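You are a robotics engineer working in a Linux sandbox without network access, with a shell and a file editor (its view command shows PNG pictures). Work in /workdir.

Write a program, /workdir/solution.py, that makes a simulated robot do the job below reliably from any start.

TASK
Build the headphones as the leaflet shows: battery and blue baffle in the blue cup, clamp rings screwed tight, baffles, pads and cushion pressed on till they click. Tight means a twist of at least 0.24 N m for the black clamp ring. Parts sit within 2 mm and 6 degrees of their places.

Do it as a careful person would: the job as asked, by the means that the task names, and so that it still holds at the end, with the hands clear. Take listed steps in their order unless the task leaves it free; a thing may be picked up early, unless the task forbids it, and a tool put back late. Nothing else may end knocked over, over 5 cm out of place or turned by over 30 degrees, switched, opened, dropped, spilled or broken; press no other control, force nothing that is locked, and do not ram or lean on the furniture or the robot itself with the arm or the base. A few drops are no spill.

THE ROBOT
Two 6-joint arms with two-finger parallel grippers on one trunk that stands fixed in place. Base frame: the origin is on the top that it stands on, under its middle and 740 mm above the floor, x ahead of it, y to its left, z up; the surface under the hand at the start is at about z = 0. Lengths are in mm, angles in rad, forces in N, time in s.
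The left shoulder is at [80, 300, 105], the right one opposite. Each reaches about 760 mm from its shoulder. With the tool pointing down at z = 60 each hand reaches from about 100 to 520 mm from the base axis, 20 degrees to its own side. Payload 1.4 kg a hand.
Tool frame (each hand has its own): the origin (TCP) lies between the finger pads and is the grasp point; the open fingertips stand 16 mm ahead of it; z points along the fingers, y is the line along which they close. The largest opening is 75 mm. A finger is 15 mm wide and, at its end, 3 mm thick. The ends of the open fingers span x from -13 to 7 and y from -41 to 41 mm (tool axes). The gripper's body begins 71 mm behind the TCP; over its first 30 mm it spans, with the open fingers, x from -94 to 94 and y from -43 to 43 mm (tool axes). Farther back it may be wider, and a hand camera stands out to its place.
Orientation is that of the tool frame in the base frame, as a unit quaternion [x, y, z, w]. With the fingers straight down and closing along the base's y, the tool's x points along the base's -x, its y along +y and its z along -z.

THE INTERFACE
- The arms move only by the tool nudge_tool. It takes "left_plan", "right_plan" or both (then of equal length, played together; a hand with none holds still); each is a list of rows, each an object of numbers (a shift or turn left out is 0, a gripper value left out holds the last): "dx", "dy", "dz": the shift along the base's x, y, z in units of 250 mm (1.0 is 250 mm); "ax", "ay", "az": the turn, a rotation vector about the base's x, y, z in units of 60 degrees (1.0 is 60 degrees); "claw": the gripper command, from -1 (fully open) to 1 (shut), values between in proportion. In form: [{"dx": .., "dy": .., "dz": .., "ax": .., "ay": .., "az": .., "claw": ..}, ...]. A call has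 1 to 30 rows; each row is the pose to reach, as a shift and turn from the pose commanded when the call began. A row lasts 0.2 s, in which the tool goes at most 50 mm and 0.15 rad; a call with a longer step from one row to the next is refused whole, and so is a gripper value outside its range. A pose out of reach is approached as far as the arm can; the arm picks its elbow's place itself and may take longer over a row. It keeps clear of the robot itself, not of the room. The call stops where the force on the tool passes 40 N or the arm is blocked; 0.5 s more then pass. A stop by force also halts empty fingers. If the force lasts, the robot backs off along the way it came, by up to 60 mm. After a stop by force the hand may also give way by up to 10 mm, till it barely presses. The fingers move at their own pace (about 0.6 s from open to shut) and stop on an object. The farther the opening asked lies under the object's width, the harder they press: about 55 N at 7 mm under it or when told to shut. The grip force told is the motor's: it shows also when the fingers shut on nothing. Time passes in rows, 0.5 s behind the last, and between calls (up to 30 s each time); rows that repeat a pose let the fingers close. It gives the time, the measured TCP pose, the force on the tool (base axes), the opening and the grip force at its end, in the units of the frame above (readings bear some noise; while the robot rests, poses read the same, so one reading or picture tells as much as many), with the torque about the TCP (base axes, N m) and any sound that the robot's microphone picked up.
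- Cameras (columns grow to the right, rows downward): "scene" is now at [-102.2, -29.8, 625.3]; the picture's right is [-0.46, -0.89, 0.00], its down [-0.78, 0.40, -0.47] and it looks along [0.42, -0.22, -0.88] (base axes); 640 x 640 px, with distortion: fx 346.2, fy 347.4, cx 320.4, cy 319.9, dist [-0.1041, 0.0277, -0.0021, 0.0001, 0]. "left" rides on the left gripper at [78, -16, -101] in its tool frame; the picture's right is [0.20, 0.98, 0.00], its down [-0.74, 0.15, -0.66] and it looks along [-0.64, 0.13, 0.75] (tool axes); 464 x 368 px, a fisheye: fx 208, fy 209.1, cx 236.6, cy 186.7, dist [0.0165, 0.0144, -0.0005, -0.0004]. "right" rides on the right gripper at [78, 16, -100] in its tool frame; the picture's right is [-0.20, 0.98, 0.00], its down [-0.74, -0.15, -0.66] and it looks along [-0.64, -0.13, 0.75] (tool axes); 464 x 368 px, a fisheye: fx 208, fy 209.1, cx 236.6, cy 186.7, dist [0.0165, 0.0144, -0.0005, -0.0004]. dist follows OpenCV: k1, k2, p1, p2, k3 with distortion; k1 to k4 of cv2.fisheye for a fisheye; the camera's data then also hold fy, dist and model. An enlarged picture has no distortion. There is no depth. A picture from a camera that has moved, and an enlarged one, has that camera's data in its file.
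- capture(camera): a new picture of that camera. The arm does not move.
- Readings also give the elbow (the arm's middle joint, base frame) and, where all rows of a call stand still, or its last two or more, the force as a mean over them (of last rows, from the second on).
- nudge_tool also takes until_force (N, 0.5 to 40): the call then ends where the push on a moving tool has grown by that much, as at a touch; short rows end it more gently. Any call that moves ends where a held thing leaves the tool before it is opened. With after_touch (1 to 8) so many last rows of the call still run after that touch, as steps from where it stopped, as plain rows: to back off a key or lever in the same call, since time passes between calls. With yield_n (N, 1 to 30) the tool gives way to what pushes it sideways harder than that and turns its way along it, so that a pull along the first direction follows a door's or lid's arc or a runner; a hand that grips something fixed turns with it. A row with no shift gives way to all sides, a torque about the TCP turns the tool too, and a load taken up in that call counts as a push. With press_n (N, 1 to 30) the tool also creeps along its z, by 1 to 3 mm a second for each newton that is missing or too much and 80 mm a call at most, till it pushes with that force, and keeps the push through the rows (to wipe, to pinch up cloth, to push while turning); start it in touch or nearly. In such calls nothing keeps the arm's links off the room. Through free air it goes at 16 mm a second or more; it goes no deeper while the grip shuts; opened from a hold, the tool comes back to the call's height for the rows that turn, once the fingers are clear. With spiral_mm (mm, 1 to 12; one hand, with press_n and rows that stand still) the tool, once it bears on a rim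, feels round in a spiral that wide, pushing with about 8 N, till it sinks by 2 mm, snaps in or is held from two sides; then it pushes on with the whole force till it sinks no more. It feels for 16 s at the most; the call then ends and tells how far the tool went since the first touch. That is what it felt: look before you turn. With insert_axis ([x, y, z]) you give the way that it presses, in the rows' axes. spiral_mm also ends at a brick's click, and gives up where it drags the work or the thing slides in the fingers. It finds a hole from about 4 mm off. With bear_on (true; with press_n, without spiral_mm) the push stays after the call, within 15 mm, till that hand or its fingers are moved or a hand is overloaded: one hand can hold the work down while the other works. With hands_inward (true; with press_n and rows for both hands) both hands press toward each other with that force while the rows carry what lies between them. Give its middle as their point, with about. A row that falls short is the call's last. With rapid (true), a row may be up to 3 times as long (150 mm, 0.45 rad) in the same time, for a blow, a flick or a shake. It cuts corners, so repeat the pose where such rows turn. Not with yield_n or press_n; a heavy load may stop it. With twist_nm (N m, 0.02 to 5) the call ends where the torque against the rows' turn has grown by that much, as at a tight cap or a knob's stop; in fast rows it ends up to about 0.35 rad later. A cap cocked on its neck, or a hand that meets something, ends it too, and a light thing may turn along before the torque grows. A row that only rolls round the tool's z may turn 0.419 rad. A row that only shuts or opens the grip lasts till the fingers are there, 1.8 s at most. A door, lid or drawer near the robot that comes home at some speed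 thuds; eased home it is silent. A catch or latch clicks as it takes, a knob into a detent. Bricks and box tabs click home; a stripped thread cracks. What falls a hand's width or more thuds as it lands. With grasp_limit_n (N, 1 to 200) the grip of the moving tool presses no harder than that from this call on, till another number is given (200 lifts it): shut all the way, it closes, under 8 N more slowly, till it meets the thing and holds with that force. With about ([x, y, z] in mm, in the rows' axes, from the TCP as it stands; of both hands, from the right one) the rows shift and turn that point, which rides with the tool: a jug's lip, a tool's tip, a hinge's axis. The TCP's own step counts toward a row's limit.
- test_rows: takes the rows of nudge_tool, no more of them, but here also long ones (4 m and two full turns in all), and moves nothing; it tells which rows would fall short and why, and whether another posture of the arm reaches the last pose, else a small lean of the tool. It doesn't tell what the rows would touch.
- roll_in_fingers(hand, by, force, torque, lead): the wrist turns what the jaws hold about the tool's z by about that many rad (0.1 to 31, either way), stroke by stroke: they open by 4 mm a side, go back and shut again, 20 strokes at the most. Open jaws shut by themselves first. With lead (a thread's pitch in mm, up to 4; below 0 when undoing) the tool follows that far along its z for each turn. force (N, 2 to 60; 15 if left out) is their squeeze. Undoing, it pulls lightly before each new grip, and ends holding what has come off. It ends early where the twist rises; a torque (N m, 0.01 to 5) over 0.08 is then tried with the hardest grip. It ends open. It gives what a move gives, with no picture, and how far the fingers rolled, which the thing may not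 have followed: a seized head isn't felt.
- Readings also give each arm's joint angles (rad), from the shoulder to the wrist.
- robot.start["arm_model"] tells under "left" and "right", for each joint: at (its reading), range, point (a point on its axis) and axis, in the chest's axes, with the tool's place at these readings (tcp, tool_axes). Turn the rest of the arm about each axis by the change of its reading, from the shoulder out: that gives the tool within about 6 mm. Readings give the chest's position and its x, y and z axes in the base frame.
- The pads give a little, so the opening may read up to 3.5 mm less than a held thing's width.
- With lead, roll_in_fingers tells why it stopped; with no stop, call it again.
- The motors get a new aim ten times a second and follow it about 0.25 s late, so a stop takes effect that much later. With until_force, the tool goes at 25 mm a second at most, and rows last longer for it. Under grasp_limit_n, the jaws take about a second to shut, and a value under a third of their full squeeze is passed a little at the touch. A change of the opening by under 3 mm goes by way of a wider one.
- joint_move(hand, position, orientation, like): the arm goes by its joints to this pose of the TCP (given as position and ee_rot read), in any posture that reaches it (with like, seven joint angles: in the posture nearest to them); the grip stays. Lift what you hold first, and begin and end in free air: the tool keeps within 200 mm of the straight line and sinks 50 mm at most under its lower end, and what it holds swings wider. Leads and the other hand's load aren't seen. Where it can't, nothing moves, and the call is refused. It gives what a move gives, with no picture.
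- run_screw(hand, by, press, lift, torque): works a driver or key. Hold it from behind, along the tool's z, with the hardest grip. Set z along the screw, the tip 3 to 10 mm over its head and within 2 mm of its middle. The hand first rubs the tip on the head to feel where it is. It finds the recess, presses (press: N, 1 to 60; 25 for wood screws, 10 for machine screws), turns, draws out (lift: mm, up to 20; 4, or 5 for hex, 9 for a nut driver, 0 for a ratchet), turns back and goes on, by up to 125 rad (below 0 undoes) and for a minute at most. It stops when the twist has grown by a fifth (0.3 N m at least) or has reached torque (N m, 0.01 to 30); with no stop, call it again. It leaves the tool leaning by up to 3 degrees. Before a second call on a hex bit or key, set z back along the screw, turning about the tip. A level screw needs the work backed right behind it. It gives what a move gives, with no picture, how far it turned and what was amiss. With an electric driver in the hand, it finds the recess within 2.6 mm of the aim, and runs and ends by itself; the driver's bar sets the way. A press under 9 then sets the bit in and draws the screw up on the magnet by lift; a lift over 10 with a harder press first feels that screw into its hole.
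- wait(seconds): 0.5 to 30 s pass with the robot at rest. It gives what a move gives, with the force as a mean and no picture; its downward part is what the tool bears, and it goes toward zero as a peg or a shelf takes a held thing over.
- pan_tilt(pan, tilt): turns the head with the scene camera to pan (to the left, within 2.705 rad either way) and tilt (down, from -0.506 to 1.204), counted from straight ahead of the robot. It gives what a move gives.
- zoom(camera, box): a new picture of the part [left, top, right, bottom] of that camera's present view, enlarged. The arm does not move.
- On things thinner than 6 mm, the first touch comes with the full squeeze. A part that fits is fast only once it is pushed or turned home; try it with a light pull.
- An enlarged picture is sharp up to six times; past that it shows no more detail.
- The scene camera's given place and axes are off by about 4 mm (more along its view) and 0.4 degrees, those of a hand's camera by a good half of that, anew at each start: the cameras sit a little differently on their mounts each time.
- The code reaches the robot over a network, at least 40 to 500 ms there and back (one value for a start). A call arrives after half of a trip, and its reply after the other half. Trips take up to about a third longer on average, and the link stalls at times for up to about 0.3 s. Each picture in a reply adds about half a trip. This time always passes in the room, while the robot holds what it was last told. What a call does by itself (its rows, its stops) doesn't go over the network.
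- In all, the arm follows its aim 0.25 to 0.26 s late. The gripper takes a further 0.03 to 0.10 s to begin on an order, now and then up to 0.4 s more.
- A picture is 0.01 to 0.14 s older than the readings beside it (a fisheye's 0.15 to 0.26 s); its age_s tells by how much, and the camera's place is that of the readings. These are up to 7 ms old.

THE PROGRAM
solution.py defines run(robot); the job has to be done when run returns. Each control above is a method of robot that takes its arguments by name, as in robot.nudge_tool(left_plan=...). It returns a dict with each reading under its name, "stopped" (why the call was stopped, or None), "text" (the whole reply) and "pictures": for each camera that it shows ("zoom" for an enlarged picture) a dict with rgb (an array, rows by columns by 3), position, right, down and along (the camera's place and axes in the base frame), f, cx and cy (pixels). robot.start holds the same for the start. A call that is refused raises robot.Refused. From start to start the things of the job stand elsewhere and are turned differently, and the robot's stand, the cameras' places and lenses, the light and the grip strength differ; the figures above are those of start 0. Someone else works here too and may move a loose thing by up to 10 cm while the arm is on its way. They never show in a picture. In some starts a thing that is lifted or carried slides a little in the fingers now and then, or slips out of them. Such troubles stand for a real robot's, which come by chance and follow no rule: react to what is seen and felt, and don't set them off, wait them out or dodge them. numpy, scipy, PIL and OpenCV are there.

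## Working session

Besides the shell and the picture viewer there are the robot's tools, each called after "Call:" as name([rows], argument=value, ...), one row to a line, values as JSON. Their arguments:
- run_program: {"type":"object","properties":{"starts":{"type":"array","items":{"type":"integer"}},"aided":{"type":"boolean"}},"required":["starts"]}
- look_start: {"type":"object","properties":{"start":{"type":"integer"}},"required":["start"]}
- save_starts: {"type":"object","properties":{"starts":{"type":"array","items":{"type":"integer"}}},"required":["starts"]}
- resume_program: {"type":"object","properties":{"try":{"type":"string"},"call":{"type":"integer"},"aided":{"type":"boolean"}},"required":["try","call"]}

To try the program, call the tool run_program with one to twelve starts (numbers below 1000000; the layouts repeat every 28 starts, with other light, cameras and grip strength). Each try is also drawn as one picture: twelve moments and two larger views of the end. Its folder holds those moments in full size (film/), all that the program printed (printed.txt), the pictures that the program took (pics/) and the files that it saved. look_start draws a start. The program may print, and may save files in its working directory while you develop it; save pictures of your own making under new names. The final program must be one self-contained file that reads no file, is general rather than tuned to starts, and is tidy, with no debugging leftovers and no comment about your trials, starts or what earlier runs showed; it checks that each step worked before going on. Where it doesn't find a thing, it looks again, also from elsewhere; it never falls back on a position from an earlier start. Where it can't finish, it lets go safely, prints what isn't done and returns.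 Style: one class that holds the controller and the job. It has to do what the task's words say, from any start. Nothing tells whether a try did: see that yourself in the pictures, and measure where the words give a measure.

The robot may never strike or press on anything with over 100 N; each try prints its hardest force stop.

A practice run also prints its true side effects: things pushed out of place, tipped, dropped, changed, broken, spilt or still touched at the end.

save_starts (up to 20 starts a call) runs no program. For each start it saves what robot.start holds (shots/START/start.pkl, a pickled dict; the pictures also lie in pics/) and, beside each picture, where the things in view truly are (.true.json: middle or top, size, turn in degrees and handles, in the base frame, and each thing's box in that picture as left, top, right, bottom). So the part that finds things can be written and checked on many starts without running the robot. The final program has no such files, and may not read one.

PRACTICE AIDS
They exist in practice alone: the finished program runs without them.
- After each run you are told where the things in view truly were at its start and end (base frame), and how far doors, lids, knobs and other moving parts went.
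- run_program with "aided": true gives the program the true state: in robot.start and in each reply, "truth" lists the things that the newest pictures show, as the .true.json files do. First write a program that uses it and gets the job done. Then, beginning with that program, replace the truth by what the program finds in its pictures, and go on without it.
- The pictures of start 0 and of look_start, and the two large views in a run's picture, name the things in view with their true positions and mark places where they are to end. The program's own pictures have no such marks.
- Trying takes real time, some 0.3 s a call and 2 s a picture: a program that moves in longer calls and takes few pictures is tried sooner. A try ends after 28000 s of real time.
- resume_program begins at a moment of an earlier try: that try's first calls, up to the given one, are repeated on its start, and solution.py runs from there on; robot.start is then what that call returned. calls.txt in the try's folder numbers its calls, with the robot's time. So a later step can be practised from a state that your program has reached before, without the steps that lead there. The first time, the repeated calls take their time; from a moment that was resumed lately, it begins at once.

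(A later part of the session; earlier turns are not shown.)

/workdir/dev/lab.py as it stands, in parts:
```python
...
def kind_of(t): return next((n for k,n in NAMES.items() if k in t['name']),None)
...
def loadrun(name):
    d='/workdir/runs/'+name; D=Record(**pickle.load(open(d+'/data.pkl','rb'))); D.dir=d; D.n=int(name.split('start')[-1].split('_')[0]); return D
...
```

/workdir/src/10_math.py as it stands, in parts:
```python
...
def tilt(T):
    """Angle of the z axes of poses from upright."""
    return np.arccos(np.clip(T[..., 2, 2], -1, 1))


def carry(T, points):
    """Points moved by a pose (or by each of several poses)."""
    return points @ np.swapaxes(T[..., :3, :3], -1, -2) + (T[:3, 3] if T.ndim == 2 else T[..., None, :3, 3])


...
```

Call:
run_program(starts=[86,89,95,98,100,101,105,110,87,108,90,44], aided=true)

```text
start 86: the program ran to its end; ended at 622 s after 248 calls; force stops 0; side effects: none; picture: runs/032_start86/film.png
truly, at the start (base frame, mm): pouch battery middle [228.0, 215.0, 17.0], turned -86.0 degrees; radio module middle [376.0, -297.0, 17.0], turned 75.0 degrees; felt disc middle [159.0, 228.0, 4.0], turned 141.0 degrees; gold driver middle [321.0, 276.0, 20.0], turned -94.0 degrees; steel grille middle [308.0, 353.0, 19.0], turned -90.0 degrees; felt disc middle [59.0, -142.0, 4.0], turned -51.0 degrees; gold driver middle [454.0, -211.0, 20.0], turned -102.0 degrees; steel grille middle [308.0, -223.0, 19.0], turned -90.0 degrees; blue baffle middle [171.0, 39.0, 14.0], turned -140.0 degrees; black clamp ring middle [429.0, 387.0, 20.0], turned -70.0 degrees; brown ear pad middle [424.0, 269.0, 27.0], turned 31.0 degrees; red baffle middle [234.0, -137.0, 18.0], turned -11.0 degrees; black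 clamp ring middle [537.0, -204.0, 14.0], turned -144.0 degrees; brown ear pad middle [481.0, -348.0, 23.0], turned -147.0 degrees; headband cushion middle [332.0, -354.0, 20.0], turned -128.0 degrees; headphone frame middle [358.0, 65.0, 28.0], turned -90.0 degrees
truly, at the end (base frame, mm): radio module middle [376.0, -297.0, 17.0], turned 75.0 degrees; felt disc middle [59.0, -142.0, 4.0], turned -51.0 degrees; gold driver middle [454.0, -211.0, 20.0], turned -102.0 degrees; steel grille middle [308.0, -223.0, 19.0], turned -90.0 degrees; blue baffle middle [171.0, 39.0, 14.0], turned -140.0 degrees; red baffle middle [234.0, -137.0, 18.0], turned -11.0 degrees; black clamp ring middle [537.0, -204.0, 14.0], turned -144.0 degrees; brown ear pad middle [481.0, -348.0, 23.0], turned -147.0 degrees; headband cushion middle [462.0, 66.0, 28.0], turned -90.0 degrees; headphone frame middle [358.0, 65.0, 28.0], turned -90.0 degrees; grey work board middle [350.0, 65.0, 16.0], turned -90.0 degrees
The headphones are built.

start 89: the program ran to its end; ended at 198 s after 73 calls; force stops 0; side effects: none; picture: runs/032_start89/film.png
truly, at the start (base frame, mm): radio module middle [257.0, -15.0, 17.0], turned 45.0 degrees; felt disc middle [29.0, 566.0, 4.0], turned 98.0 degrees; gold driver middle [129.0, 210.0, 13.0], turned 119.0 degrees; steel grille middle [258.0, 503.0, 19.0], turned -90.0 degrees; felt disc middle [276.0, -182.0, 16.0], turned -21.0 degrees; gold driver middle [369.0, -124.0, 20.0], turned -27.0 degrees; steel grille middle [258.0, -73.0, 19.0], turned -90.0 degrees; blue baffle middle [268.0, 403.0, 18.0], turned -90.0 degrees; black clamp ring middle [208.0, 608.0, 20.0], turned -124.0 degrees; brown ear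 pad middle [384.0, 405.0, 27.0], turned -90.0 degrees; red baffle middle [-11.0, 142.0, 6.0], turned 109.0 degrees; black clamp ring middle [498.0, -159.0, 8.0], turned -29.0 degrees; brown ear pad middle [384.0, 25.0, 27.0], turned -90.0 degrees; headband cushion middle [492.0, -94.0, 17.0], turned 149.0 degrees; grey work board middle [300.0, 215.0, 16.0], turned -90.0 degrees; headphone frame middle [308.0, 215.0, 28.0], turned -90.0 degrees
truly, at the end (base frame, mm): felt disc middle [29.0, 566.0, 4.0], turned 98.0 degrees; steel grille middle [258.0, 503.0, 19.0], turned -90.0 degrees; gold driver middle [369.0, -124.0, 20.0], turned -27.0 degrees; blue baffle middle [268.0, 403.0, 18.0], turned -90.0 degrees; black clamp ring middle [208.0, 608.0, 20.0], turned -124.0 degrees; brown ear pad middle [384.0, 405.0, 27.0], turned -90.0 degrees; black clamp ring middle [498.0, -159.0, 8.0], turned -29.0 degrees; brown ear pad middle [384.0, 25.0, 27.0], turned -90.0 degrees; headband cushion middle [492.0, -94.0, 17.0], turned 149.0 degrees; headphone leaflet middle [583.0, 245.0, 133.0], turned -91.0 degrees; grey work board middle [300.0, 215.0, 16.0], turned -90.0 degrees; headphone frame middle [308.0, 215.0, 28.0], turned -90.0 degrees

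start 95: the program ran to its end; ended at 268 s after 125 calls; force stops 0; side effects: none; picture: runs/032_start95/film.png
truly, at the start (base frame, mm): pouch battery middle [228.0, -85.0, 17.0], turned -86.0 degrees; radio module middle [422.0, -529.0, 17.0], turned -116.0 degrees; felt disc middle [181.0, -322.0, 12.0], turned -71.0 degrees; gold driver middle [132.0, -171.0, 8.0], turned -10.0 degrees; steel grille middle [308.0, 53.0, 19.0], turned -90.0 degrees; felt disc middle [232.0, -461.0, 16.0], turned -90.0 degrees; gold driver middle [228.0, -607.0, 20.0], turned 5.0 degrees; steel grille middle [308.0, -523.0, 19.0], turned -90.0 degrees; blue baffle middle [264.0, 160.0, 18.0], turned -9.0 degrees; black clamp ring middle [182.0, 48.0, 17.0], turned -93.0 degrees; brown ear pad middle [457.0, -31.0, 27.0], turned 5.0 degrees; red baffle middle [345.0, -429.0, 18.0], turned -154.0 degrees; black clamp ring middle [149.0, -532.0, 8.0], turned 41.0 degrees; brown ear pad middle [365.0, -648.0, 24.0], turned -1.0 degrees; headband cushion middle [540.0, -599.0, 17.0], turned 9.0 degrees; headphone frame middle [358.0, -235.0, 28.0], turned -90.0 degrees
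truly, at the end (base frame, mm): radio module middle [422.0, -529.0, 17.0], turned -116.0 degrees; felt disc middle [181.0, -322.0, 12.0], turned -71.0 degrees; gold driver middle [132.0, -171.0, 8.0], turned -10.0 degrees; felt disc middle [232.0, -461.0, 16.0], turned -90.0 degrees; gold driver middle [228.0, -607.0, 20.0], turned 5.0 degrees; steel grille middle [308.0, -523.0, 19.0], turned -90.0 degrees; red baffle middle [345.0, -429.0, 18.0], turned -154.0 degrees; black clamp ring middle [149.0, -532.0, 8.0], turned 41.0 degrees; brown ear pad middle [365.0, -648.0, 24.0], turned -1.0 degrees; headband cushion middle [463.0, -234.0, 28.0], turned -90.0 degrees; headphone frame middle [359.0, -234.0, 28.0], turned -90.0 degrees; grey work board middle [350.0, -235.0, 16.0], turned -90.0 degrees
The headphones are built.

start 98: the program ran to its end; ended at 291 s after 169 calls; force stops 0; side effects: none; picture: runs/032_start98/film.png
truly, at the start (base frame, mm): pouch battery middle [228.0, 215.0, 17.0], turned -86.0 degrees; radio module middle [188.0, -102.0, 16.0], turned -36.0 degrees; gold driver middle [412.0, 457.0, 20.0], turned -13.0 degrees; steel grille middle [308.0, 353.0, 19.0], turned -90.0 degrees; felt disc middle [210.0, -337.0, 15.0], turned 13.0 degrees; gold driver middle [152.0, 56.0, 8.0], turned 76.0 degrees; steel grille middle [308.0, -223.0, 19.0], turned -90.0 degrees; blue baffle middle [95.0, 161.0, 6.0], turned -179.0 degrees; black clamp ring middle [450.0, 369.0, 20.0], turned -21.0 degrees; brown ear pad middle [407.0, 263.0, 27.0], turned 17.0 degrees; red baffle middle [318.0, -123.0, 18.0], turned -90.0 degrees; black clamp ring middle [320.0, -287.0, 20.0], turned 175.0 degrees; brown ear pad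 middle [571.0, -273.0, 15.0], turned -39.0 degrees; headband cushion middle [375.0, -352.0, 21.0], turned 124.0 degrees; headphone frame middle [358.0, 65.0, 28.0], turned -90.0 degrees; grey work board middle [350.0, 65.0, 16.0], turned -90.0 degrees
truly, at the end (base frame, mm): radio module middle [188.0, -102.0, 16.0], turned -36.0 degrees; felt disc middle [134.0, 402.0, 4.0], turned -99.0 degrees; steel grille middle [308.0, 353.0, 19.0], turned -90.0 degrees; felt disc middle [210.0, -337.0, 15.0], turned 13.0 degrees; gold driver middle [152.0, 56.0, 8.0], turned 76.0 degrees; steel grille middle [308.0, -223.0, 19.0], turned -90.0 degrees; blue baffle middle [95.0, 161.0, 6.0], turned -179.0 degrees; red baffle middle [318.0, -123.0, 18.0], turned -90.0 degrees; black clamp ring middle [320.0, -287.0, 20.0], turned 175.0 degrees; brown ear pad middle [571.0, -273.0, 15.0], turned -39.0 degrees; headband cushion middle [461.0, 66.0, 28.0], turned -90.0 degrees; headphone frame middle [357.0, 65.0, 28.0], turned -90.0 degrees; grey work board middle [350.0, 65.0, 16.0], turned -90.0 degrees
The headphones are built.

start 100: the program ran to its end; ended at 969 s after 586 calls; force stops 0; side effects: none; picture: runs/032_start100/film.png
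truly, at the start (base frame, mm): pouch battery middle [228.0, 315.0, 17.0], turned -86.0 degrees; radio module middle [292.0, -232.0, 17.0], turned 46.0 degrees; felt disc middle [251.0, 560.0, 16.0], turned 90.0 degrees; steel grille middle [308.0, 453.0, 19.0], turned -90.0 degrees; felt disc middle [215.0, -207.0, 16.0], turned 74.0 degrees; gold driver middle [243.0, -32.0, 20.0], turned -127.0 degrees; steel grille middle [308.0, -123.0, 19.0], turned -90.0 degrees; blue baffle middle [147.0, 172.0, 6.0], turned 180.0 degrees; black clamp ring middle [498.0, 456.0, 20.0], turned -149.0 degrees; brown ear pad middle [368.0, 344.0, 27.0], turned 10.0 degrees; red baffle middle [138.0, -74.0, 6.0], turned -18.0 degrees; black clamp ring middle [357.0, -253.0, 15.0], turned -174.0 degrees; brown ear pad middle [434.0, -25.0, 27.0], turned -90.0 degrees; headband cushion middle [539.0, -225.0, 15.0], turned 93.0 degrees; headphone frame middle [358.0, 165.0, 28.0], turned -90.0 degrees; grey work board middle [350.0, 165.0, 16.0], turned -90.0 degrees
truly, at the end (base frame, mm): pouch battery middle [228.0, 315.0, 17.0], turned -86.0 degrees; radio module middle [292.0, -232.0, 17.0], turned 46.0 degrees; felt disc middle [251.0, 560.0, 16.0], turned 90.0 degrees; gold driver middle [151.0, 409.0, 8.0], turned 128.0 degrees; steel grille middle [308.0, 453.0, 19.0], turned -90.0 degrees; felt disc middle [215.0, -207.0, 16.0], turned 74.0 degrees; gold driver middle [243.0, -32.0, 20.0], turned -127.0 degrees; steel grille middle [308.0, -123.0, 19.0], turned -90.0 degrees; blue baffle middle [147.0, 172.0, 6.0], turned 180.0 degrees; black clamp ring middle [498.0, 456.0, 20.0], turned -149.0 degrees; brown ear pad middle [368.0, 344.0, 27.0], turned 10.0 degrees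; red baffle middle [138.0, -74.0, 6.0], turned -18.0 degrees; black clamp ring middle [357.0, -253.0, 15.0], turned -174.0 degrees; brown ear pad middle [434.0, -25.0, 27.0], turned -90.0 degrees; headband cushion middle [396.0, -177.0, 27.0], turned 46.0 degrees; grey work board middle [350.0, 165.0, 16.0], turned -90.0 degrees

start 101: the program ran to its end; ended at 487 s after 238 calls; force stops 0; side effects: none; picture: runs/032_start101/film.png
truly, at the start (base frame, mm): pouch battery middle [178.0, -135.0, 17.0], turned -86.0 degrees; felt disc middle [420.0, 15.0, 16.0], turned -25.0 degrees; gold driver middle [369.0, 84.0, 20.0], turned -179.0 degrees; steel grille middle [258.0, 3.0, 19.0], turned -90.0 degrees; felt disc middle [146.0, -662.0, 16.0], turned -123.0 degrees; gold driver middle [108.0, -459.0, 8.0], turned 2.0 degrees; steel grille middle [258.0, -573.0, 19.0], turned -90.0 degrees; blue baffle middle [271.0, -83.0, 18.0], turned 71.0 degrees; black clamp ring middle [239.0, 102.0, 20.0], turned 46.0 degrees; brown ear pad middle [387.0, -78.0, 27.0], turned 92.0 degrees; red baffle middle [48.0, -566.0, 6.0], turned 15.0 degrees; black clamp ring middle [356.0, -449.0, 20.0], turned 19.0 degrees; brown ear pad middle [282.0, -698.0, 24.0], turned -57.0 degrees; headband cushion middle [480.0, -553.0, 20.0], turned 13.0 degrees; grey work board middle [300.0, -285.0, 16.0], turned -90.0 degrees; headphone frame middle [308.0, -285.0, 28.0], turned -90.0 degrees
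truly, at the end (base frame, mm): pouch battery middle [178.0, -135.0, 17.0], turned -86.0 degrees; radio module middle [122.0, -398.0, 11.0], turned -128.0 degrees; felt disc middle [146.0, -662.0, 16.0], turned -123.0 degrees; gold driver middle [108.0, -459.0, 8.0], turned 2.0 degrees; steel grille middle [258.0, -573.0, 19.0], turned -90.0 degrees; blue baffle middle [271.0, -83.0, 18.0], turned 71.0 degrees; brown ear pad middle [387.0, -78.0, 27.0], turned 92.0 degrees; red baffle middle [48.0, -566.0, 6.0], turned 15.0 degrees; black clamp ring middle [356.0, -449.0, 20.0], turned 19.0 degrees; brown ear pad middle [282.0, -698.0, 24.0], turned -57.0 degrees; headband cushion middle [412.0, -285.0, 28.0], turned -91.0 degrees; headphone frame middle [308.0, -285.0, 28.0], turned -90.0 degrees; grey work board middle [300.0, -285.0, 16.0], turned -90.0 degrees
The headphones are built.

start 105: the program ran to its end; ended at 474 s after 296 calls; force stops 0; side effects: hp cushion is still touched; picture: runs/032_start105/film.png
truly, at the start (base frame, mm): pouch battery middle [228.0, 15.0, 17.0], turned -86.0 degrees; radio module middle [136.0, -364.0, 5.0], turned -129.0 degrees; felt disc middle [200.0, -49.0, 16.0], turned -65.0 degrees; gold driver middle [174.0, 66.0, 10.0], turned 75.0 degrees; steel grille middle [308.0, 153.0, 19.0], turned -90.0 degrees; felt disc middle [243.0, -485.0, 16.0], turned 119.0 degrees; gold driver middle [173.0, -518.0, 10.0], turned -67.0 degrees; steel grille middle [308.0, -423.0, 19.0], turned -90.0 degrees; blue baffle middle [90.0, -165.0, 6.0], turned 91.0 degrees; black clamp ring middle [199.0, 240.0, 20.0], turned -78.0 degrees; brown ear pad middle [408.0, 210.0, 27.0], turned 157.0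 degrees; red baffle middle [318.0, -323.0, 18.0], turned -90.0 degrees; black clamp ring middle [560.0, -454.0, 8.0], turned -169.0 degrees; brown ear pad middle [438.0, -385.0, 27.0], turned 145.0 degrees; headband cushion middle [329.0, -554.0, 20.0], turned 96.0 degrees; headphone frame middle [358.0, -135.0, 28.0], turned -90.0 degrees
truly, at the end (base frame, mm): radio module middle [136.0, -364.0, 5.0], turned -129.0 degrees; felt disc middle [200.0, -49.0, 16.0], turned -65.0 degrees; felt disc middle [243.0, -485.0, 16.0], turned 119.0 degrees; gold driver middle [173.0, -518.0, 10.0], turned -67.0 degrees; steel grille middle [308.0, -423.0, 19.0], turned -90.0 degrees; blue baffle middle [90.0, -165.0, 6.0], turned 91.0 degrees; red baffle middle [318.0, -323.0, 18.0], turned -90.0 degrees; black clamp ring middle [560.0, -454.0, 8.0], turned -169.0 degrees; brown ear pad middle [438.0, -385.0, 27.0], turned 145.0 degrees; headband cushion middle [463.0, -139.0, 55.0], turned -88.0 degrees; grey work board middle [350.0, -135.0, 16.0], turned -90.0 degrees; headphone frame middle [360.0, -142.0, 47.0], turned -88.0 degrees; headphone leaflet middle [628.0, -89.0, 133.0], turned -91.0 degrees

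start 110: the program ran to its end; ended at 1113 s after 535 calls; force stops 0; side effects: none; picture: runs/032_start110/film.png
truly, at the start (base frame, mm): pouch battery middle [228.0, 315.0, 17.0], turned -86.0 degrees; radio module middle [234.0, -56.0, 17.0], turned -123.0 degrees; felt disc middle [284.0, 538.0, 16.0], turned 35.0 degrees; gold driver middle [136.0, 442.0, 8.0], turned 49.0 degrees; steel grille middle [308.0, 453.0, 19.0], turned -90.0 degrees; felt disc middle [61.0, -116.0, 4.0], turned -57.0 degrees; gold driver middle [354.0, -228.0, 20.0], turned -65.0 degrees; steel grille middle [308.0, -123.0, 19.0], turned -90.0 degrees; blue baffle middle [308.0, 333.0, 18.0], turned 90.0 degrees; black clamp ring middle [180.0, 542.0, 16.0], turned -36.0 degrees; brown ear pad middle [435.0, 461.0, 27.0], turned 99.0 degrees; red baffle middle [242.0, -227.0, 18.0], turned -138.0 degrees; black clamp ring middle [165.0, -49.0, 14.0], turned 169.0 degrees; brown ear pad middle [137.0, 47.0, 15.0], turned -7.0 degrees; headband cushion middle [514.0, -245.0, 17.0], turned -128.0 degrees; headphone frame middle [358.0, 165.0, 28.0], turned -90.0 degrees
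truly, at the end (base frame, mm): radio module middle [234.0, -56.0, 17.0], turned -123.0 degrees; felt disc middle [61.0, -116.0, 4.0], turned -57.0 degrees; gold driver middle [354.0, -228.0, 20.0], turned -65.0 degrees; steel grille middle [308.0, -123.0, 19.0], turned -90.0 degrees; red baffle middle [242.0, -227.0, 18.0], turned -138.0 degrees; black clamp ring middle [165.0, -49.0, 14.0], turned 169.0 degrees; brown ear pad middle [137.0, 47.0, 15.0], turned -7.0 degrees; headband cushion middle [463.0, 165.0, 28.0], turned -90.0 degrees; headphone frame middle [359.0, 165.0, 28.0], turned -90.0 degrees
The headphones are built.

start 87: the program ran to its end; ended at 346 s after 211 calls; force stops 0; side effects: none; picture: runs/032_start87/film.png
truly, at the start (base frame, mm): pouch battery middle [228.0, 15.0, 17.0], turned -86.0 degrees; radio module middle [134.0, -433.0, 5.0], turned -144.0 degrees; felt disc middle [130.0, 10.0, 4.0], turned -33.0 degrees; gold driver middle [267.0, 260.0, 20.0], turned 119.0 degrees; steel grille middle [308.0, 153.0, 19.0], turned -90.0 degrees; felt disc middle [151.0, -280.0, 4.0], turned -17.0 degrees; gold driver middle [415.0, -437.0, 20.0], turned 141.0 degrees; steel grille middle [308.0, -423.0, 19.0], turned -90.0 degrees; blue baffle middle [318.0, 53.0, 18.0], turned -90.0 degrees; black clamp ring middle [471.0, 190.0, 20.0], turned 77.0 degrees; brown ear pad middle [434.0, 55.0, 27.0], turned -90.0 degrees; red baffle middle [299.0, -329.0, 18.0], turned 162.0 degrees; black clamp ring middle [517.0, -503.0, 17.0], turned 119.0 degrees; brown ear pad middle [434.0, -325.0, 27.0], turned -90.0 degrees; headband cushion middle [382.0, -540.0, 27.0], turned -90.0 degrees; headphone frame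 middle [358.0, -135.0, 28.0], turned -90.0 degrees
truly, at the end (base frame, mm): radio module middle [134.0, -433.0, 5.0], turned -144.0 degrees; felt disc middle [288.0, -200.0, 22.0], turned 13.0 degrees; gold driver middle [415.0, -437.0, 20.0], turned 141.0 degrees; steel grille middle [307.0, -422.0, 19.0], turned -90.0 degrees; red baffle middle [335.0, -304.0, 18.0], turned 162.0 degrees; black clamp ring middle [517.0, -503.0, 17.0], turned 119.0 degrees; brown ear pad middle [434.0, -325.0, 27.0], turned -90.0 degrees; headband cushion middle [463.0, -135.0, 28.0], turned -91.0 degrees; headphone frame middle [359.0, -135.0, 28.0], turned -90.0 degrees; grey work board middle [350.0, -135.0, 16.0], turned -90.0 degrees
The headphones are built.

start 108: the program ran to its end; ended at 849 s after 451 calls; force stops 0; side effects: none; picture: runs/032_start108/film.png
truly, at the start (base frame, mm): pouch battery middle [228.0, 215.0, 17.0], turned -86.0 degrees; radio module middle [308.0, -106.0, 17.0], turned -53.0 degrees; gold driver middle [278.0, 419.0, 20.0], turned -66.0 degrees; steel grille middle [308.0, 353.0, 19.0], turned -90.0 degrees; felt disc middle [6.0, -148.0, 4.0], turned 17.0 degrees; gold driver middle [540.0, -197.0, 8.0], turned 30.0 degrees; steel grille middle [308.0, -223.0, 19.0], turned -90.0 degrees; blue baffle middle [130.0, 177.0, 6.0], turned 164.0 degrees; black clamp ring middle [454.0, 398.0, 20.0], turned -41.0 degrees; brown ear pad middle [434.0, 255.0, 27.0], turned -90.0 degrees; red baffle middle [176.0, 52.0, 14.0], turned 178.0 degrees; black clamp ring middle [140.0, -121.0, 8.0], turned 69.0 degrees; brown ear pad middle [367.0, -346.0, 25.0], turned 143.0 degrees; headband cushion middle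 [226.0, -322.0, 28.0], turned -66.0 degrees; headphone frame middle [358.0, 65.0, 28.0], turned -90.0 degrees; grey work board middle [350.0, 65.0, 16.0], turned -90.0 degrees
truly, at the end (base frame, mm): pouch battery middle [287.0, 131.0, 20.0], turned -90.0 degrees; radio module middle [308.0, -106.0, 17.0], turned -53.0 degrees; felt disc middle [141.0, 348.0, 4.0], turned -94.0 degrees; felt disc middle [287.0, -2.0, 22.0], turned -20.0 degrees; gold driver middle [540.0, -197.0, 8.0], turned 30.0 degrees; steel grille middle [308.0, -223.0, 19.0], turned -90.0 degrees; brown ear pad middle [434.0, 255.0, 27.0], turned -90.0 degrees; red baffle middle [176.0, 52.0, 14.0], turned 178.0 degrees; black clamp ring middle [140.0, -121.0, 8.0], turned 69.0 degrees; brown ear pad middle [367.0, -346.0, 25.0], turned 143.0 degrees; headband cushion middle [226.0, -322.0, 28.0], turned -66.0 degrees; headphone frame middle [357.0, 66.0, 28.0], turned -89.0 degrees; grey work board middle [350.0, 65.0, 16.0], turned -90.0 degrees

start 90: the program ran to its end; ended at 336 s after 209 calls; force stops 0; side effects: none; picture: runs/032_start90/film.png
truly, at the start (base frame, mm): pouch battery middle [228.0, 165.0, 17.0], turned -86.0 degrees; radio module middle [176.0, -54.0, 11.0], turned -64.0 degrees; felt disc middle [330.0, 411.0, 16.0], turned 176.0 degrees; gold driver middle [402.0, 412.0, 20.0], turned 145.0 degrees; steel grille middle [308.0, 303.0, 19.0], turned -90.0 degrees; felt disc middle [129.0, -219.0, 4.0], turned -125.0 degrees; gold driver middle [226.0, -375.0, 20.0], turned 118.0 degrees; steel grille middle [308.0, -273.0, 19.0], turned -90.0 degrees; blue baffle middle [318.0, 203.0, 18.0], turned -90.0 degrees; black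 clamp ring middle [140.0, 164.0, 8.0], turned 132.0 degrees; brown ear pad middle [434.0, 205.0, 27.0], turned -90.0 degrees; red baffle middle [255.0, -165.0, 18.0], turned -109.0 degrees; black clamp ring middle [309.0, -388.0, 19.0], turned -153.0 degrees; brown ear pad middle [434.0, -175.0, 27.0], turned -90.0 degrees; headband cushion middle [459.0, -368.0, 28.0], turned 39.0 degrees; headphone frame middle [358.0, 15.0, 28.0], turned -90.0 degrees
truly, at the end (base frame, mm): pouch battery middle [288.0, 80.0, 20.0], turned -90.0 degrees; radio module middle [176.0, -54.0, 11.0], turned -64.0 degrees; felt disc middle [287.0, 80.0, 28.0], turned 147.0 degrees; gold driver middle [402.0, 412.0, 20.0], turned 145.0 degrees; steel grille middle [308.0, 303.0, 19.0], turned -90.0 degrees; felt disc middle [287.0, -52.0, 22.0], turned -51.0 degrees; gold driver middle [226.0, -375.0, 20.0], turned 118.0 degrees; steel grille middle [308.0, -273.0, 19.0], turned -90.0 degrees; blue baffle middle [318.0, 203.0, 18.0], turned -90.0 degrees; black clamp ring middle [140.0, 164.0, 8.0], turned 132.0 degrees; brown ear pad middle [434.0, 205.0, 27.0], turned -90.0 degrees; red baffle middle [255.0, -165.0, 18.0], turned -109.0 degrees; black clamp ring middle [309.0, -388.0, 19.0], turned -153.0 degrees; brown ear pad middle [434.0, -175.0, 27.0], turned -90.0 degrees; headband cushion middle [462.0, 14.0, 28.0], turned -90.0 degrees; headphone frame middle [358.0, 15.0, 28.0], turned -90.0 degrees
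The headphones are built.

start 44: the program ran to its end; ended at 765 s after 575 calls; force stops 0; side effects: none; picture: runs/032_start44/film.png
truly, at the start (base frame, mm): pouch battery middle [228.0, 315.0, 17.0], turned -86.0 degrees; radio module middle [292.0, -232.0, 17.0], turned 46.0 degrees; felt disc middle [251.0, 560.0, 16.0], turned 90.0 degrees; steel grille middle [308.0, 453.0, 19.0], turned -90.0 degrees; felt disc middle [215.0, -207.0, 16.0], turned 74.0 degrees; gold driver middle [243.0, -32.0, 20.0], turned -127.0 degrees; steel grille middle [308.0, -123.0, 19.0], turned -90.0 degrees; blue baffle middle [147.0, 172.0, 6.0], turned 180.0 degrees; black clamp ring middle [498.0, 456.0, 20.0], turned -149.0 degrees; brown ear pad middle [368.0, 344.0, 27.0], turned 10.0 degrees; red baffle middle [138.0, -74.0, 6.0], turned -18.0 degrees; black clamp ring middle [357.0, -253.0, 15.0], turned -174.0 degrees; brown ear pad middle [434.0, -25.0, 27.0], turned -90.0 degrees; headband cushion middle [539.0, -225.0, 15.0], turned 93.0 degrees; headphone frame middle [358.0, 165.0, 28.0], turned -90.0 degrees; grey work board middle [350.0, 165.0, 16.0], turned -90.0 degrees
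truly, at the end (base frame, mm): pouch battery middle [228.0, 315.0, 17.0], turned -86.0 degrees; radio module middle [292.0, -232.0, 17.0], turned 46.0 degrees; felt disc middle [251.0, 560.0, 16.0], turned 90.0 degrees; gold driver middle [151.0, 409.0, 8.0], turned 128.0 degrees; steel grille middle [308.0, 453.0, 19.0], turned -90.0 degrees; felt disc middle [215.0, -207.0, 16.0], turned 74.0 degrees; gold driver middle [243.0, -32.0, 20.0], turned -127.0 degrees; steel grille middle [308.0, -123.0, 19.0], turned -90.0 degrees; blue baffle middle [147.0, 172.0, 6.0], turned 180.0 degrees; black clamp ring middle [498.0, 456.0, 20.0], turned -149.0 degrees; brown ear pad middle [368.0, 344.0, 27.0], turned 10.0 degrees; black clamp ring middle [357.0, -253.0, 15.0], turned -174.0 degrees; brown ear pad middle [434.0, -25.0, 27.0], turned -90.0 degrees; headband cushion middle [393.0, -175.0, 27.0], turned 2.0 degrees; grey work board middle [350.0, 165.0, 16.0], turned -90.0 degrees; headphone frame middle [358.0, 165.0, 28.0], turned -90.0 degrees
```

```bash
cd /workdir; for n in 86 89 95 98 100 101 105 110 87 108 90 44; do echo "== $n"; grep -h "SETBACK\|option\|Error" runs/032_start$n/log.txt | grep -v "s.p(" | sed 's/\.0,/,/g; s/  */ /g; s/\. / /g' | cut -c1-150 | head -14; done
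```

```text
== 86
[58 137] option right cost 6.3 pick 0.9 pitch 1.57 at [ 324 -360 19.] stop [ 337 -136 10.]
[83 199] option right cost 4.4 pick 0.0 pitch 1.57 at [ 327 -126 27.] stop [ 350 -116 10.]
[114 280] option right cost 5.8 pick 0.3 pitch 3.14 at [ 350 -121 28.] stop [ 361 -140 35.]
[136 335] option right cost 4.6 pick 0.3 pitch 1.57 at [ 359 -145 27.] stop [ 350 -116 10.]
[165 416] option right cost 6.5 pick 0.9 pitch 1.57 at [ 366 -105 27.] stop [ 357 -116 10.]
[180 444] SETBACK the cushion does not get to its place []
[200 512] option right cost 10.5 pick 10.2 pitch 0.25 at [ 357 -112 27.] stop [ 359 -106 12.]
[222 566] option left cost 8.5 pick 3.3 pitch 0.40 at [ 353 -113 28.] stop None
== 89
[58 121] SETBACK no way for the arm to get there ['approach', 'approach']
[60 138] SETBACK no way for the arm to get there ['approach', 'approach']
[62 151] SETBACK no way for the arm to get there ['approach', 'approach']
[68 163] SETBACK no way for the arm to get there ['approach', 'approach']
[72 183] SETBACK no way for the arm to get there ['approach', 'approach']
 option = self.travel(options)
RuntimeError: no way for the arm to get there
 if n[0]>=s.patience: raise KeyError('patience')
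KeyError: 'patience'
== 95
[63 140] option right cost 28.9 pick 14.6 pitch 1.32 at [ 548 -600 16.] stop [344 -39 10.]
[74 165] SETBACK the cushion has slid in the fingers ['set_down', 'check_hold']
[96 211] option right cost 12.0 pick 6.1 pitch 0.40 at [ 462 -400 27.] stop None
== 98
[64 107] option right cost 5.1 pick 0.3 pitch 1.57 at [ 374 -354 21.] stop [ 416 -188 10.]
[83 149] option right cost 12.6 pick 10.5 pitch 0.39 at [ 415 -195 27.] stop [ 420 -200 12.]
[104 184] option right cost 14.8 pick 2.2 pitch 0.60 at [ 417 -192 29.] stop None
[134 239] option left cost 5.9 pick 2.9 pitch 0.20 at [466 64 30.] stop None
[144 249] SETBACK the place of the cushion is not to be made out ['insert', 'sight']
[150 263] option left cost 7.8 pick 4.2 pitch 0.40 at [463 66 28.] stop None
[162 276] SETBACK the place of the cushion is not to be made out ['insert', 'sight']
== 100
[65 137] option right cost 9.6 pick 9.6 pitch 1.82 at [ 538 -233 15.] stop [ 394 -171 37.]
[85 177] option right cost 0.1 pick 0.0 pitch 1.57 at [ 397 -184 27.] stop [ 394 -151 37.]
[106 211] option right cost 0.1 pick 0.0 pitch 1.57 at [ 394 -166 27.] stop [ 394 -151 37.]
[127 243] option right cost 0.1 pick 0.0 pitch 1.57 at [ 394 -165 27.] stop [ 394 -151 37.]
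[148 276] option right cost 0.1 pick 0.0 pitch 1.57 at [ 395 -166 27.] stop [ 394 -151 37.]
[164 299] SETBACK the cushion does not get to its place []
[170 310] option right cost 0.1 pick 0.0 pitch 1.57 at [ 394 -166 27.] stop [ 394 -151 37.]
[191 342] option right cost 0.1 pick 0.0 pitch 1.57 at [ 395 -165 27.] stop [ 394 -151 37.]
[212 375] option right cost 0.1 pick 0.0 pitch 1.57 at [ 394 -167 27.] stop [ 394 -151 37.]
[233 408] option right cost 0.1 pick 0.0 pitch 1.57 at [ 394 -165 27.] stop [ 394 -151 37.]
[252 437] option right cost 0.1 pick 0.0 pitch 1.57 at [ 395 -165 27.] stop [ 394 -151 37.]
[267 458] SETBACK the cushion does not get to its place []
[273 470] option right cost 0.1 pick 0.0 pitch 1.57 at [ 395 -166 27.] stop [ 394 -150 37.]
[294 503] option right cost 0.1 pick 0.0 pitch 1.57 at [ 394 -167 27.] stop [ 394 -170 37.]
== 101
[62 137] option right cost 22.7 pick 5.2 pitch 1.57 at [ 479 -564 19.] stop [ 368 -558 10.]
[87 193] option right cost 4.7 pick 0.1 pitch 1.57 at [ 364 -540 27.] stop [ 245 -496 10.]
[112 242] option right cost 4.6 pick 0.0 pitch 1.57 at [ 256 -482 27.] stop [ 245 -496 10.]
[137 290] option right cost 4.8 pick 0.0 pitch 1.57 at [ 259 -482 27.] stop [ 225 -496 10.]
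[160 336] option right cost 4.8 pick 0.0 pitch 1.57 at [ 236 -486 27.] stop [ 225 -496 10.]
[177 364] SETBACK the cushion does not get to its place []
[187 387] option right cost 4.8 pick 0.0 pitch 1.57 at [ 239 -483 27.] stop [ 225 -496 10.]
[208 422] option right cost 4.9 pick 4.5 pitch 0.00 at [ 225 -495 27.] stop None
== 105
[68 120] option right cost 8.7 pick 0.1 pitch 1.57 at [ 333 -555 19.] stop [321 70 10.]
[97 188] option left cost 4.4 pick 0.4 pitch 1.57 at [328 61 27.] stop [324 72 10.]
[119 231] option right cost 11.4 pick 10.0 pitch 0.27 at [323 72 27.] stop [318 61 12.]
[127 241] SETBACK no way for the arm to get there ['set_down', 'bring']
[152 274] option right cost 6.9 pick 4.8 pitch 0.40 at [322 61 27.] stop [318 61 12.]
[173 305] option right cost 3.3 pick 1.9 pitch 0.00 at [323 65 28.] stop None
[202 351] option right cost 2.8 pick 1.4 pitch 0.00 at [ 470 -135 28.] stop None
[214 364] SETBACK the place of the cushion is not to be made out ['insert', 'sight']
[220 370] option right cost 3.0 pick 1.6 pitch 0.00 at [ 472 -135 29.] stop None
[258 432] option right cost 2.7 pick 1.3 pitch 0.20 at [ 468 -135 18.] stop None
[260 436] SETBACK the cushion has moved ['pick']
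[267 443] option right cost 2.8 pick 1.5 pitch 0.20 at [ 469 -135 22.] stop None
[277 454] SETBACK the place of the cushion is not to be made out ['insert', 'sight']
[283 459] option right cost 2.6 pick 1.3 pitch 0.00 at [ 469 -133 27.] stop None
== 110
[81 184] option right cost 19.2 pick 10.6 pitch 1.57 at [ 513 -241 17.] stop [412 -10 10.]
[105 245] option right cost 8.3 pick 3.7 pitch 1.57 at [421 -3 27.] stop [393 -51 10.]
[131 307] option right cost 7.3 pick 2.5 pitch 1.57 at [398 -42 27.] stop [356 -32 10.]
[155 354] option right cost 5.2 pick 0.4 pitch 1.57 at [354 -24 28.] stop [356 -32 10.]
[179 402] option right cost 5.3 pick 0.5 pitch 1.57 at [353 -20 28.] stop [356 -32 10.]
[196 428] SETBACK the cushion does not get to its place []
[205 453] option right cost 4.3 pick 0.3 pitch 1.57 at [353 -25 27.] stop [356 -32 10.]
[229 499] option right cost 4.4 pick 0.4 pitch 1.57 at [354 -22 27.] stop [356 -32 10.]
[253 547] option right cost 4.4 pick 0.4 pitch 1.57 at [354 -22 27.] stop [356 -32 10.]
[277 597] option right cost 5.4 pick 0.5 pitch 1.57 at [358 -23 28.] stop [356 -32 10.]
[300 642] option right cost 5.3 pick 0.4 pitch 1.57 at [355 -25 28.] stop [356 -32 10.]
[317 668] SETBACK the cushion does not get to its place []
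[326 691] option right cost 5.2 pick 0.4 pitch 1.57 at [354 -25 28.] stop [356 -32 10.]
[350 739] option right cost 5.3 pick 0.4 pitch 1.57 at [354 -24 28.] stop [356 -32 10.]
== 87
[72 124] option right cost 1.0 pick 0.0 pitch 0.00 at [227 17 17.] stop None
[104 170] option right cost 6.7 pick 5.5 pitch 0.20 at [ 144 -281 4.] stop None
[138 221] option right cost 1.0 pick 0.7 pitch 0.00 at [127 11 4.] stop None
[164 265] option right cost 2.5 pick 1.6 pitch 0.20 at [ 378 -544 26.] stop [ 363 -471 12.]
[183 294] option right cost 1.3 pick 0.0 pitch 0.00 at [ 353 -476 28.] stop None
== 108
[60 114] option left cost 1.1 pick 0.1 pitch 0.00 at [229 221 17.] stop None
[89 175] SETBACK the battery does not go into its place []
[108 201] option left cost 1.0 pick 0.0 pitch 0.00 at [339 229 17.] stop None
[135 262] SETBACK the battery does not go into its place []
[154 287] option left cost 1.0 pick 0.0 pitch 0.00 at [339 229 17.] stop None
[183 349] SETBACK the battery does not go into its place []
[202 374] option left cost 1.0 pick 0.0 pitch 0.00 at [338 229 17.] stop None
[241 449] option left cost 3.7 pick 2.7 pitch 0.00 at [285 140 20.] stop None
[270 511] SETBACK the battery does not go into its place []
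[289 536] option left cost 1.0 pick 0.0 pitch 0.00 at [236 232 17.] stop None
[332 624] option right cost 2.9 pick 1.8 pitch 0.20 at [ 2 -138 4.] stop None
[340 634] SETBACK no way for the arm to get there ['insert', 'bring']
[368 694] option right cost 0.3 pick 0.0 pitch 0.00 at [ 356 -149 16.] stop None
[378 707] SETBACK the place of the felt is not to be made out ['insert', 'sight']
== 90
[59 86] option left cost 1.1 pick 0.1 pitch 0.00 at [222 160 17.] stop None
[87 124] option right cost 4.5 pick 4.2 pitch 0.00 at [ 128 -222 4.] stop None
[116 167] option left cost 0.2 pick 0.0 pitch 0.00 at [320 412 16.] stop None
[151 226] SETBACK the cushion is not where it was ['approach', 'approach', 'see']
[158 243] option right cost 0.5 pick 0.1 pitch 0.00 at [ 409 -304 28.] stop [ 383 -327 12.]
[180 282] option right cost 13.4 pick 2.7 pitch 0.60 at [ 393 -330 28.] stop None
== 44
[65 110] option right cost 9.6 pick 9.5 pitch 1.82 at [ 539 -224 15.] stop [ 394 -161 36.]
[86 145] option right cost 0.1 pick 0.0 pitch 1.57 at [ 394 -176 27.] stop [ 394 -161 37.]
[107 172] option right cost 0.1 pick 0.0 pitch 1.57 at [ 394 -176 27.] stop [ 394 -141 37.]
[126 198] option right cost 0.1 pick 0.0 pitch 1.57 at [ 395 -156 27.] stop [ 394 -141 36.]
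[147 225] option right cost 0.1 pick 0.0 pitch 1.57 at [ 394 -156 27.] stop [ 394 -141 37.]
[164 245] SETBACK the cushion does not get to its place []
[170 254] option right cost 0.1 pick 0.0 pitch 1.57 at [ 394 -156 27.] stop [ 394 -141 37.]
[189 278] option right cost 0.1 pick 0.0 pitch 1.57 at [ 393 -155 27.] stop [ 394 -161 37.]
[209 304] option right cost 0.0 pick 0.0 pitch 1.57 at [ 395 -177 27.] stop [ 394 -160 36.]
[230 329] option right cost 0.0 pick 0.0 pitch 1.57 at [ 394 -176 27.] stop [ 394 -160 36.]
[250 355] option right cost 0.0 pick 0.0 pitch 1.57 at [ 395 -176 27.] stop [ 394 -160 36.]
[266 374] SETBACK the cushion does not get to its place []
[272 384] option right cost 0.0 pick 0.0 pitch 1.57 at [ 395 -176 27.] stop [ 394 -160 36.]
[292 410] option right cost 0.0 pick 0.0 pitch 1.57 at [ 394 -175 27.] stop [ 394 -160 36.]
```

```bash
cd /workdir && export PYTHONPATH=$PYTHONPATH:dev && cat > dev/cu.py <<'E'
from lab import *
D=loadrun(sys.argv[1]); a,b=int(sys.argv[2]),int(sys.argv[3]); name=sys.argv[4] if len(sys.argv)>4 else 'cushion'; K=KINDS[name]
for i,e in enumerate(D.log,1):
    if a<=i<=b:
        t=[(x['centre'],x['yaw'],x['tilt']) for x in e['r'].get('truth') or [] if kind_of(x)==name]; m=[m for m in D.views if m['i']==i]; s=''
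        if m and m[0].get('held') is not None and m[0]['opening']<45: T=m[0]['tool']@m[0]['held']; s='held %s %.0f'%(carry(T,K.middle).round(),np.degrees(tilt(T)))
        if m and 'found' in m[0]: T=m[0]['found']; s+=' found %s %.0f'%(carry(T,K.middle).round(),np.degrees(tilt(T)))
        r=e['r']; side='left' if 'left_plan' in e['k'] else 'right'
        print(i,e['c'],m[0]['fn'] if m else len(e['k'].get(side+'_plan',[])),t if m else '',s,(r[side+'_position'],r[side+'_force'],r[side+'_grip_width']) if e['c']=='nudge_tool' else '',r.get('heard') or '')
E
python3 dev/cu.py 032_start110 205 232 | sed 's/\.0,/,/g; s/\.0]/]/g'; ls runs/032_start110/v2[0-2]*
```

```text
205 zoom see [([358, -26, 27], 0, 90)] held [353. -23.  68.] 90 found [353. -25.  22.] 93  
206 nudge_tool 3   ([359, -33.7, 70.8], [0.2, -0.2, 0.9], 40.9) 
207 zoom see [([358, -26, 27], 0, 90)] held [352. -23.  48.] 92 found [353. -23.  20.] 91  
208 nudge_tool 11   ([358.8, -35.4, 40.5], [2.9, 3.3, 0.6], 40.9) 
209 nudge_tool 2   ([357.8, -33.8, 43.7], [5.6, 3.4, -0.6], 40.9) 
210 nudge_tool 2   ([358.7, -35.4, 40.7], [5.9, 4.3, 1.2], 40.9) 
211 nudge_tool 1   ([358.6, -35, 40.3], [4.3, 3.6, 0.5], 30.3) 
212 nudge_tool 5   ([358.3, -36, 59.5], [-0.8, 0.2, -1.4], 30.3) 
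213 zoom pick [([358, -27, 47], 0, 92)] held [352. -24.  39.] 92 found [354. -25.  41.] 94  
214 test_rows 8    
215 nudge_tool 12   ([362.7, -58.6, 50.2], [-1.6, 0.9, 1.1], 30.3) 
216 zoom set_down [([359, -47, 45], -2, 43)] held [356. -40.  37.] 45  
217 nudge_tool 9   ([360.7, -47.3, 37.8], [-0.5, -0.8, 1.7], 30.3) 
218 nudge_tool 3   ([362.4, -50.1, 34], [-2.1, -0.8, 2.1], 30.3) 
219 nudge_tool 2   ([362.6, -50.4, 34.4], [0.8, 0.8, -0.1], 30.3) 
220 nudge_tool 1   ([364.2, -47.8, 39], [-0.5, 0.4, -0.3], 36.4) 
221 nudge_tool 8   ([364.1, -75.9, 64.3], [-1, 1.7, -1.8], 36.4) 
222 nudge_tool 1   ([364.2, -75.9, 64.4], [1.1, 0.5, -2.3], 75.3) 
223 test_rows 9    
224 nudge_tool 15   ([349, -54.4, 104.9], [-2.9, -3.1, -1.2], 75.3) 
225 zoom see [([359, -24, 27], -1, 90)]  found [356. -21.  20.] 91  
226 nudge_tool 1   ([349.1, -53.9, 105.2], [-0.8, -1.1, 0], 40.9) 
227 test_rows 12    
228 nudge_tool 11   ([360.8, -32.1, 90.1], [-4.3, -2.9, -1.6], 40.9) 
229 zoom see [([359, -24, 27], -1, 90)] held [357. -21.  71.] 93 found [354. -22.  21.] 93  
230 nudge_tool 3   ([359.7, -31.5, 68.9], [-1.7, -2.3, -0.8], 40.9) 
231 zoom see [([359, -24, 27], -1, 90)] held [355. -21.  50.] 95 found [354. -21.  21.] 91  
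232 nudge_tool 10   ([359.3, -33.5, 40], [2.6, 1.8, 1], 40.9) 
runs/032_start110/v201_see.jpg
runs/032_start110/v205_see.jpg
runs/032_start110/v207_see.jpg
runs/032_start110/v213_held.jpg
runs/032_start110/v225_see.jpg
runs/032_start110/v229_see.jpg
```

```bash
cd /workdir && export PYTHONPATH=$PYTHONPATH:dev && python3 dev/cu.py 032_start98 111 170 | sed 's/\.0,/,/g; s/\.0]/]/g' | cut -c1-150; awk '/^\[1(1[2-9]|[2-6][0-9]) /' runs/032_start98/log.txt | grep -v " see " | cut -c1-130
```

```text
111 nudge_tool 5   ([410.9, -196.5, 71.1], [0.1, -1.1, -2.1], 19.2) 
112 zoom pick [([414, -192, 49], 179, 0)] held [ 417. -192.   46.] 3 found [ 417. -193.   47.] 3  
113 test_rows 10    
114 nudge_tool 24   ([473, 70.3, 80.4], [-4.8, -3.6, -2.2], 19.2) 
115 capture watch [([464, 69, 56], -90, 2)] held [466.  71.  54.] 1  
116 zoom watch [([464, 69, 56], -90, 2)] held [466.  74.  57.] 1  
117 nudge_tool 3   ([471.3, 66.9, 76.8], [-5.4, -3.9, -0.7], 19.2) 
118 capture watch [([462, 66, 53], -90, 1)] held [464.  70.  53.] 0  
119 zoom watch [([462, 66, 53], -90, 1)] held [464.  71.  53.] 0  
120 nudge_tool 3   ([469.2, 64.1, 73.6], [6.6, 3.5, 0.6], 19.2) 
121 nudge_tool 3   ([468.4, 64.6, 71.9], [5.7, 4, 1.9], 19.2) 
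122 nudge_tool 5   ([472.9, 65.5, 74.7], [-6.3, -2.5, -2], 19.2) 
123 nudge_tool 30   ([471.2, 64.2, 59.2], [3.5, 2.7, 1.2], 19.2) 
124 nudge_tool 9   ([471.2, 65.5, 52.1], [9.9, 5.6, 4.8], 19.2) snap
125 nudge_tool 2   ([471.5, 65, 52.1], [-1.3, -0.6, -0.6], 19.2) 
126 nudge_tool 1   ([471.6, 65.5, 52.2], [0.1, -0.6, 0.7], 25.3) pop
127 nudge_tool 8   ([471.1, 64.5, 91.7], [-6, -4.2, -2.2], 25.3) 
128 nudge_tool 1   ([470.9, 64.2, 92.1], [-3.3, -2.7, -0.9], 74.5) 
129 test_rows 12    
130 nudge_tool 30   ([280.1, -361.7, 124.8], [2.9, 0.5, 1], 74.5) 
131 nudge_tool 1   ([177.8, 500, 126.8], [-0.3, -0.7, 0.5], 30.3) 
132 test_rows 10    
133 nudge_tool 25   ([470.7, 77.2, 82.2], [-6.6, 2.6, -2.1], 30.3) 
134 zoom see [([463, 63, 28], -90, 0)]  found [466.  64.  30.] 0  
135 nudge_tool 3   ([473.8, 74, 63.4], [3.2, -1.7, 1.3], 30.3) 
136 zoom see [([463, 63, 28], -90, 0)]  found [466.  64.  30.] 0  
137 nudge_tool 8   ([473.4, 72.8, 44.4], [3.5, -1.4, 1.7], 30.3) 
138 nudge_tool 1   ([473.5, 70.7, 44.7], [0.7, -0.3, 1.2], 19.2) 
139 nudge_tool 5   ([475.1, 71.3, 57.1], [-1.7, 1.6, -2.8], 19.2) snap
140 zoom pick [([465, 61, 40], -93, 0)] held [467.  65.  42.] 1 found [468.  67.  43.] 0  
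141 test_rows 5    
142 nudge_tool 4   ([475.2, 76.1, 67], [10.4, -3.7, 0.3], 19.2) 
143 capture watch [([464, 65, 50], -93, 2)] held [467.  71.  52.] 0  
144 zoom watch [([464, 65, 50], -93, 2)] held [467.  71.  52.] 0  
145 nudge_tool 1   ([474.6, 76.3, 67.7], [4.5, -1.6, 0.2], 27.2) pop
146 nudge_tool 5   ([472.4, 77.5, 98.3], [1, -0.5, -0.9], 27.2) 
147 joint_move 0    
148 test_rows 6    
149 nudge_tool 5   ([478.7, 77.1, 83.5], [-3.1, -0.3, 0.1], 27.2) 
150 zoom see [([461, 63, 28], -91, 0)] held [469.  66.  70.] 12 found [463.  66.  28.] 5  
151 nudge_tool 4   ([477, 74.1, 65.3], [0.6, -0.1, 0.6], 27.2) 
152 zoom see [([461, 63, 28], -91, 0)] held [466.  63.  51.] 13 found [461.  63.  27.] 8  
153 nudge_tool 10   ([473.2, 72.1, 45], [0.4, -0.2, 1.3], 27.2) 
154 nudge_tool 2   ([473.3, 72.4, 45.2], [-4.9, 1.2, -0.4], 27.2) 
155 nudge_tool 2   ([473.9, 72.8, 44.7], [-5.7, 1.2, 0.5], 27.2) snap
156 nudge_tool 1   ([475.8, 71.6, 47.7], [-3.5, -0.3, 0.4], 20.2) 
157 nudge_tool 5   ([478.7, 70.8, 63], [-8.7, 2.4, -3.2], 20.2) 
158 zoom pick [([463, 61, 47], -97, 9)] held [464.  63.  43.] 8 found [464.  63.  43.] 8  
159 test_rows 6    
160 nudge_tool 5   ([474.8, 79.4, 73.4], [-8.5, 1, -1.2], 20.2) 
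161 capture watch [([450, 71, 47], -95, 6)] held [464.  71.  55.] 1  
162 zoom watch [([460, 68, 58], -95, 6)] held [464.  71.  55.] 1  
163 nudge_tool 1   ([475.4, 80.3, 74], [-2.3, -0.2, -0.1], 28.0) 
164 nudge_tool 5   ([474.1, 82.3, 106.7], [-2.1, -0.4, -1.6], 28.0) 
165 joint_move 0    
166 nudge_tool 1   ([473.9, 81.8, 106.6], [0.5, 0.4, 0.2], 36.2) 
167 test_rows 11    
168 nudge_tool 26   ([178.1, 498.6, 125.9], [2.7, 2, 1.1], 36.2) 
[112 196]  held 0.56 [ 0.5 -0.5 -0.5  0.1  0.1  0.3] 19.2
[115 202]  fix W band True 0.73 273 [0.  3.3 2.6] 0.4 F [ 0.1 -0.1  0.8]
[116 202]  fix c band True 0.84 118 [0.1 0.4 0.1] 0.2 F [ 0.1 -0.2  0.8]
[116 202]  off 0.64 [ 0.5  3.3 29.1 -0.2  0.9  0. ]
[118 204]  fix W band True 0.73 269 [-0.5  1.   0.9] 0.1 F [ 0.1 -0.2  0.8]
[119 204]  fix c band True 0.80 102 [-0.3  0.3  0.1] 0.2 F [ 0.1 -0.2  0.8]
[119 204]  off 0.61 [-1.7  1.  26.   0.1  0.2  0.1]
[124 219]   ! nudge_tool None {'heard': 'snap'}
[126 221]   ! nudge_tool None {'heard': 'pop'}
[134 239]  option left cost 5.9 pick 2.9 pitch 0.20 at [466.  64.  30.] stop None
[139 247]   ! nudge_tool None {'heard': 'snap'}
[140 247]  held 0.62 [-3.9 -0.8 -0.3 -0.3  0.6  0.4] 19.2
[143 249]  fix W band False 0.27 99 [0. 0. 0.] 0.0 F [ 0.1 -0.2  0.8]
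[144 249]  fix c band False 0.25 20 [0. 0. 0.] 0.0 F [ 0.1 -0.2  0.8]
[144 249]  SLID [ 4.7  0.4  0.8 -1.3  0.4  2.9]
[144 249] SETBACK the place of the cushion is not to be made out ['insert', 'sight']
[145 251]   ! nudge_tool None {'heard': 'pop'}
[146 253]   ! nudge_tool None {'left hand out of reach, approached as far as the arm can': 'row 5 (row 5: joint 4 at its end (1 is
[150 263]  option left cost 7.8 pick 4.2 pitch 0.40 at [463.  66.  28.] stop None
[155 271]   ! nudge_tool None {'heard': 'snap'}
[158 274]  held 0.23 [-2.2  0.9  3.9 -0.3 -0.4  0.7] 20.2
[161 276]  fix W band False 0.24 87 [0. 0. 0.] 0.0 F [ 0.1 -0.2  0.8]
[162 276]  fix c band False 0.28 14 [0. 0. 0.] 0.0 F [ 0.1 -0.2  0.8]
[162 276]  SLID [-4.   0.9 -3.9 -4.2 -0.6  0.7]
[162 276] SETBACK the place of the cushion is not to be made out ['insert', 'sight']
[166 282] STEP withdraw cpu 75
[168 289] END cpu 75 []
```

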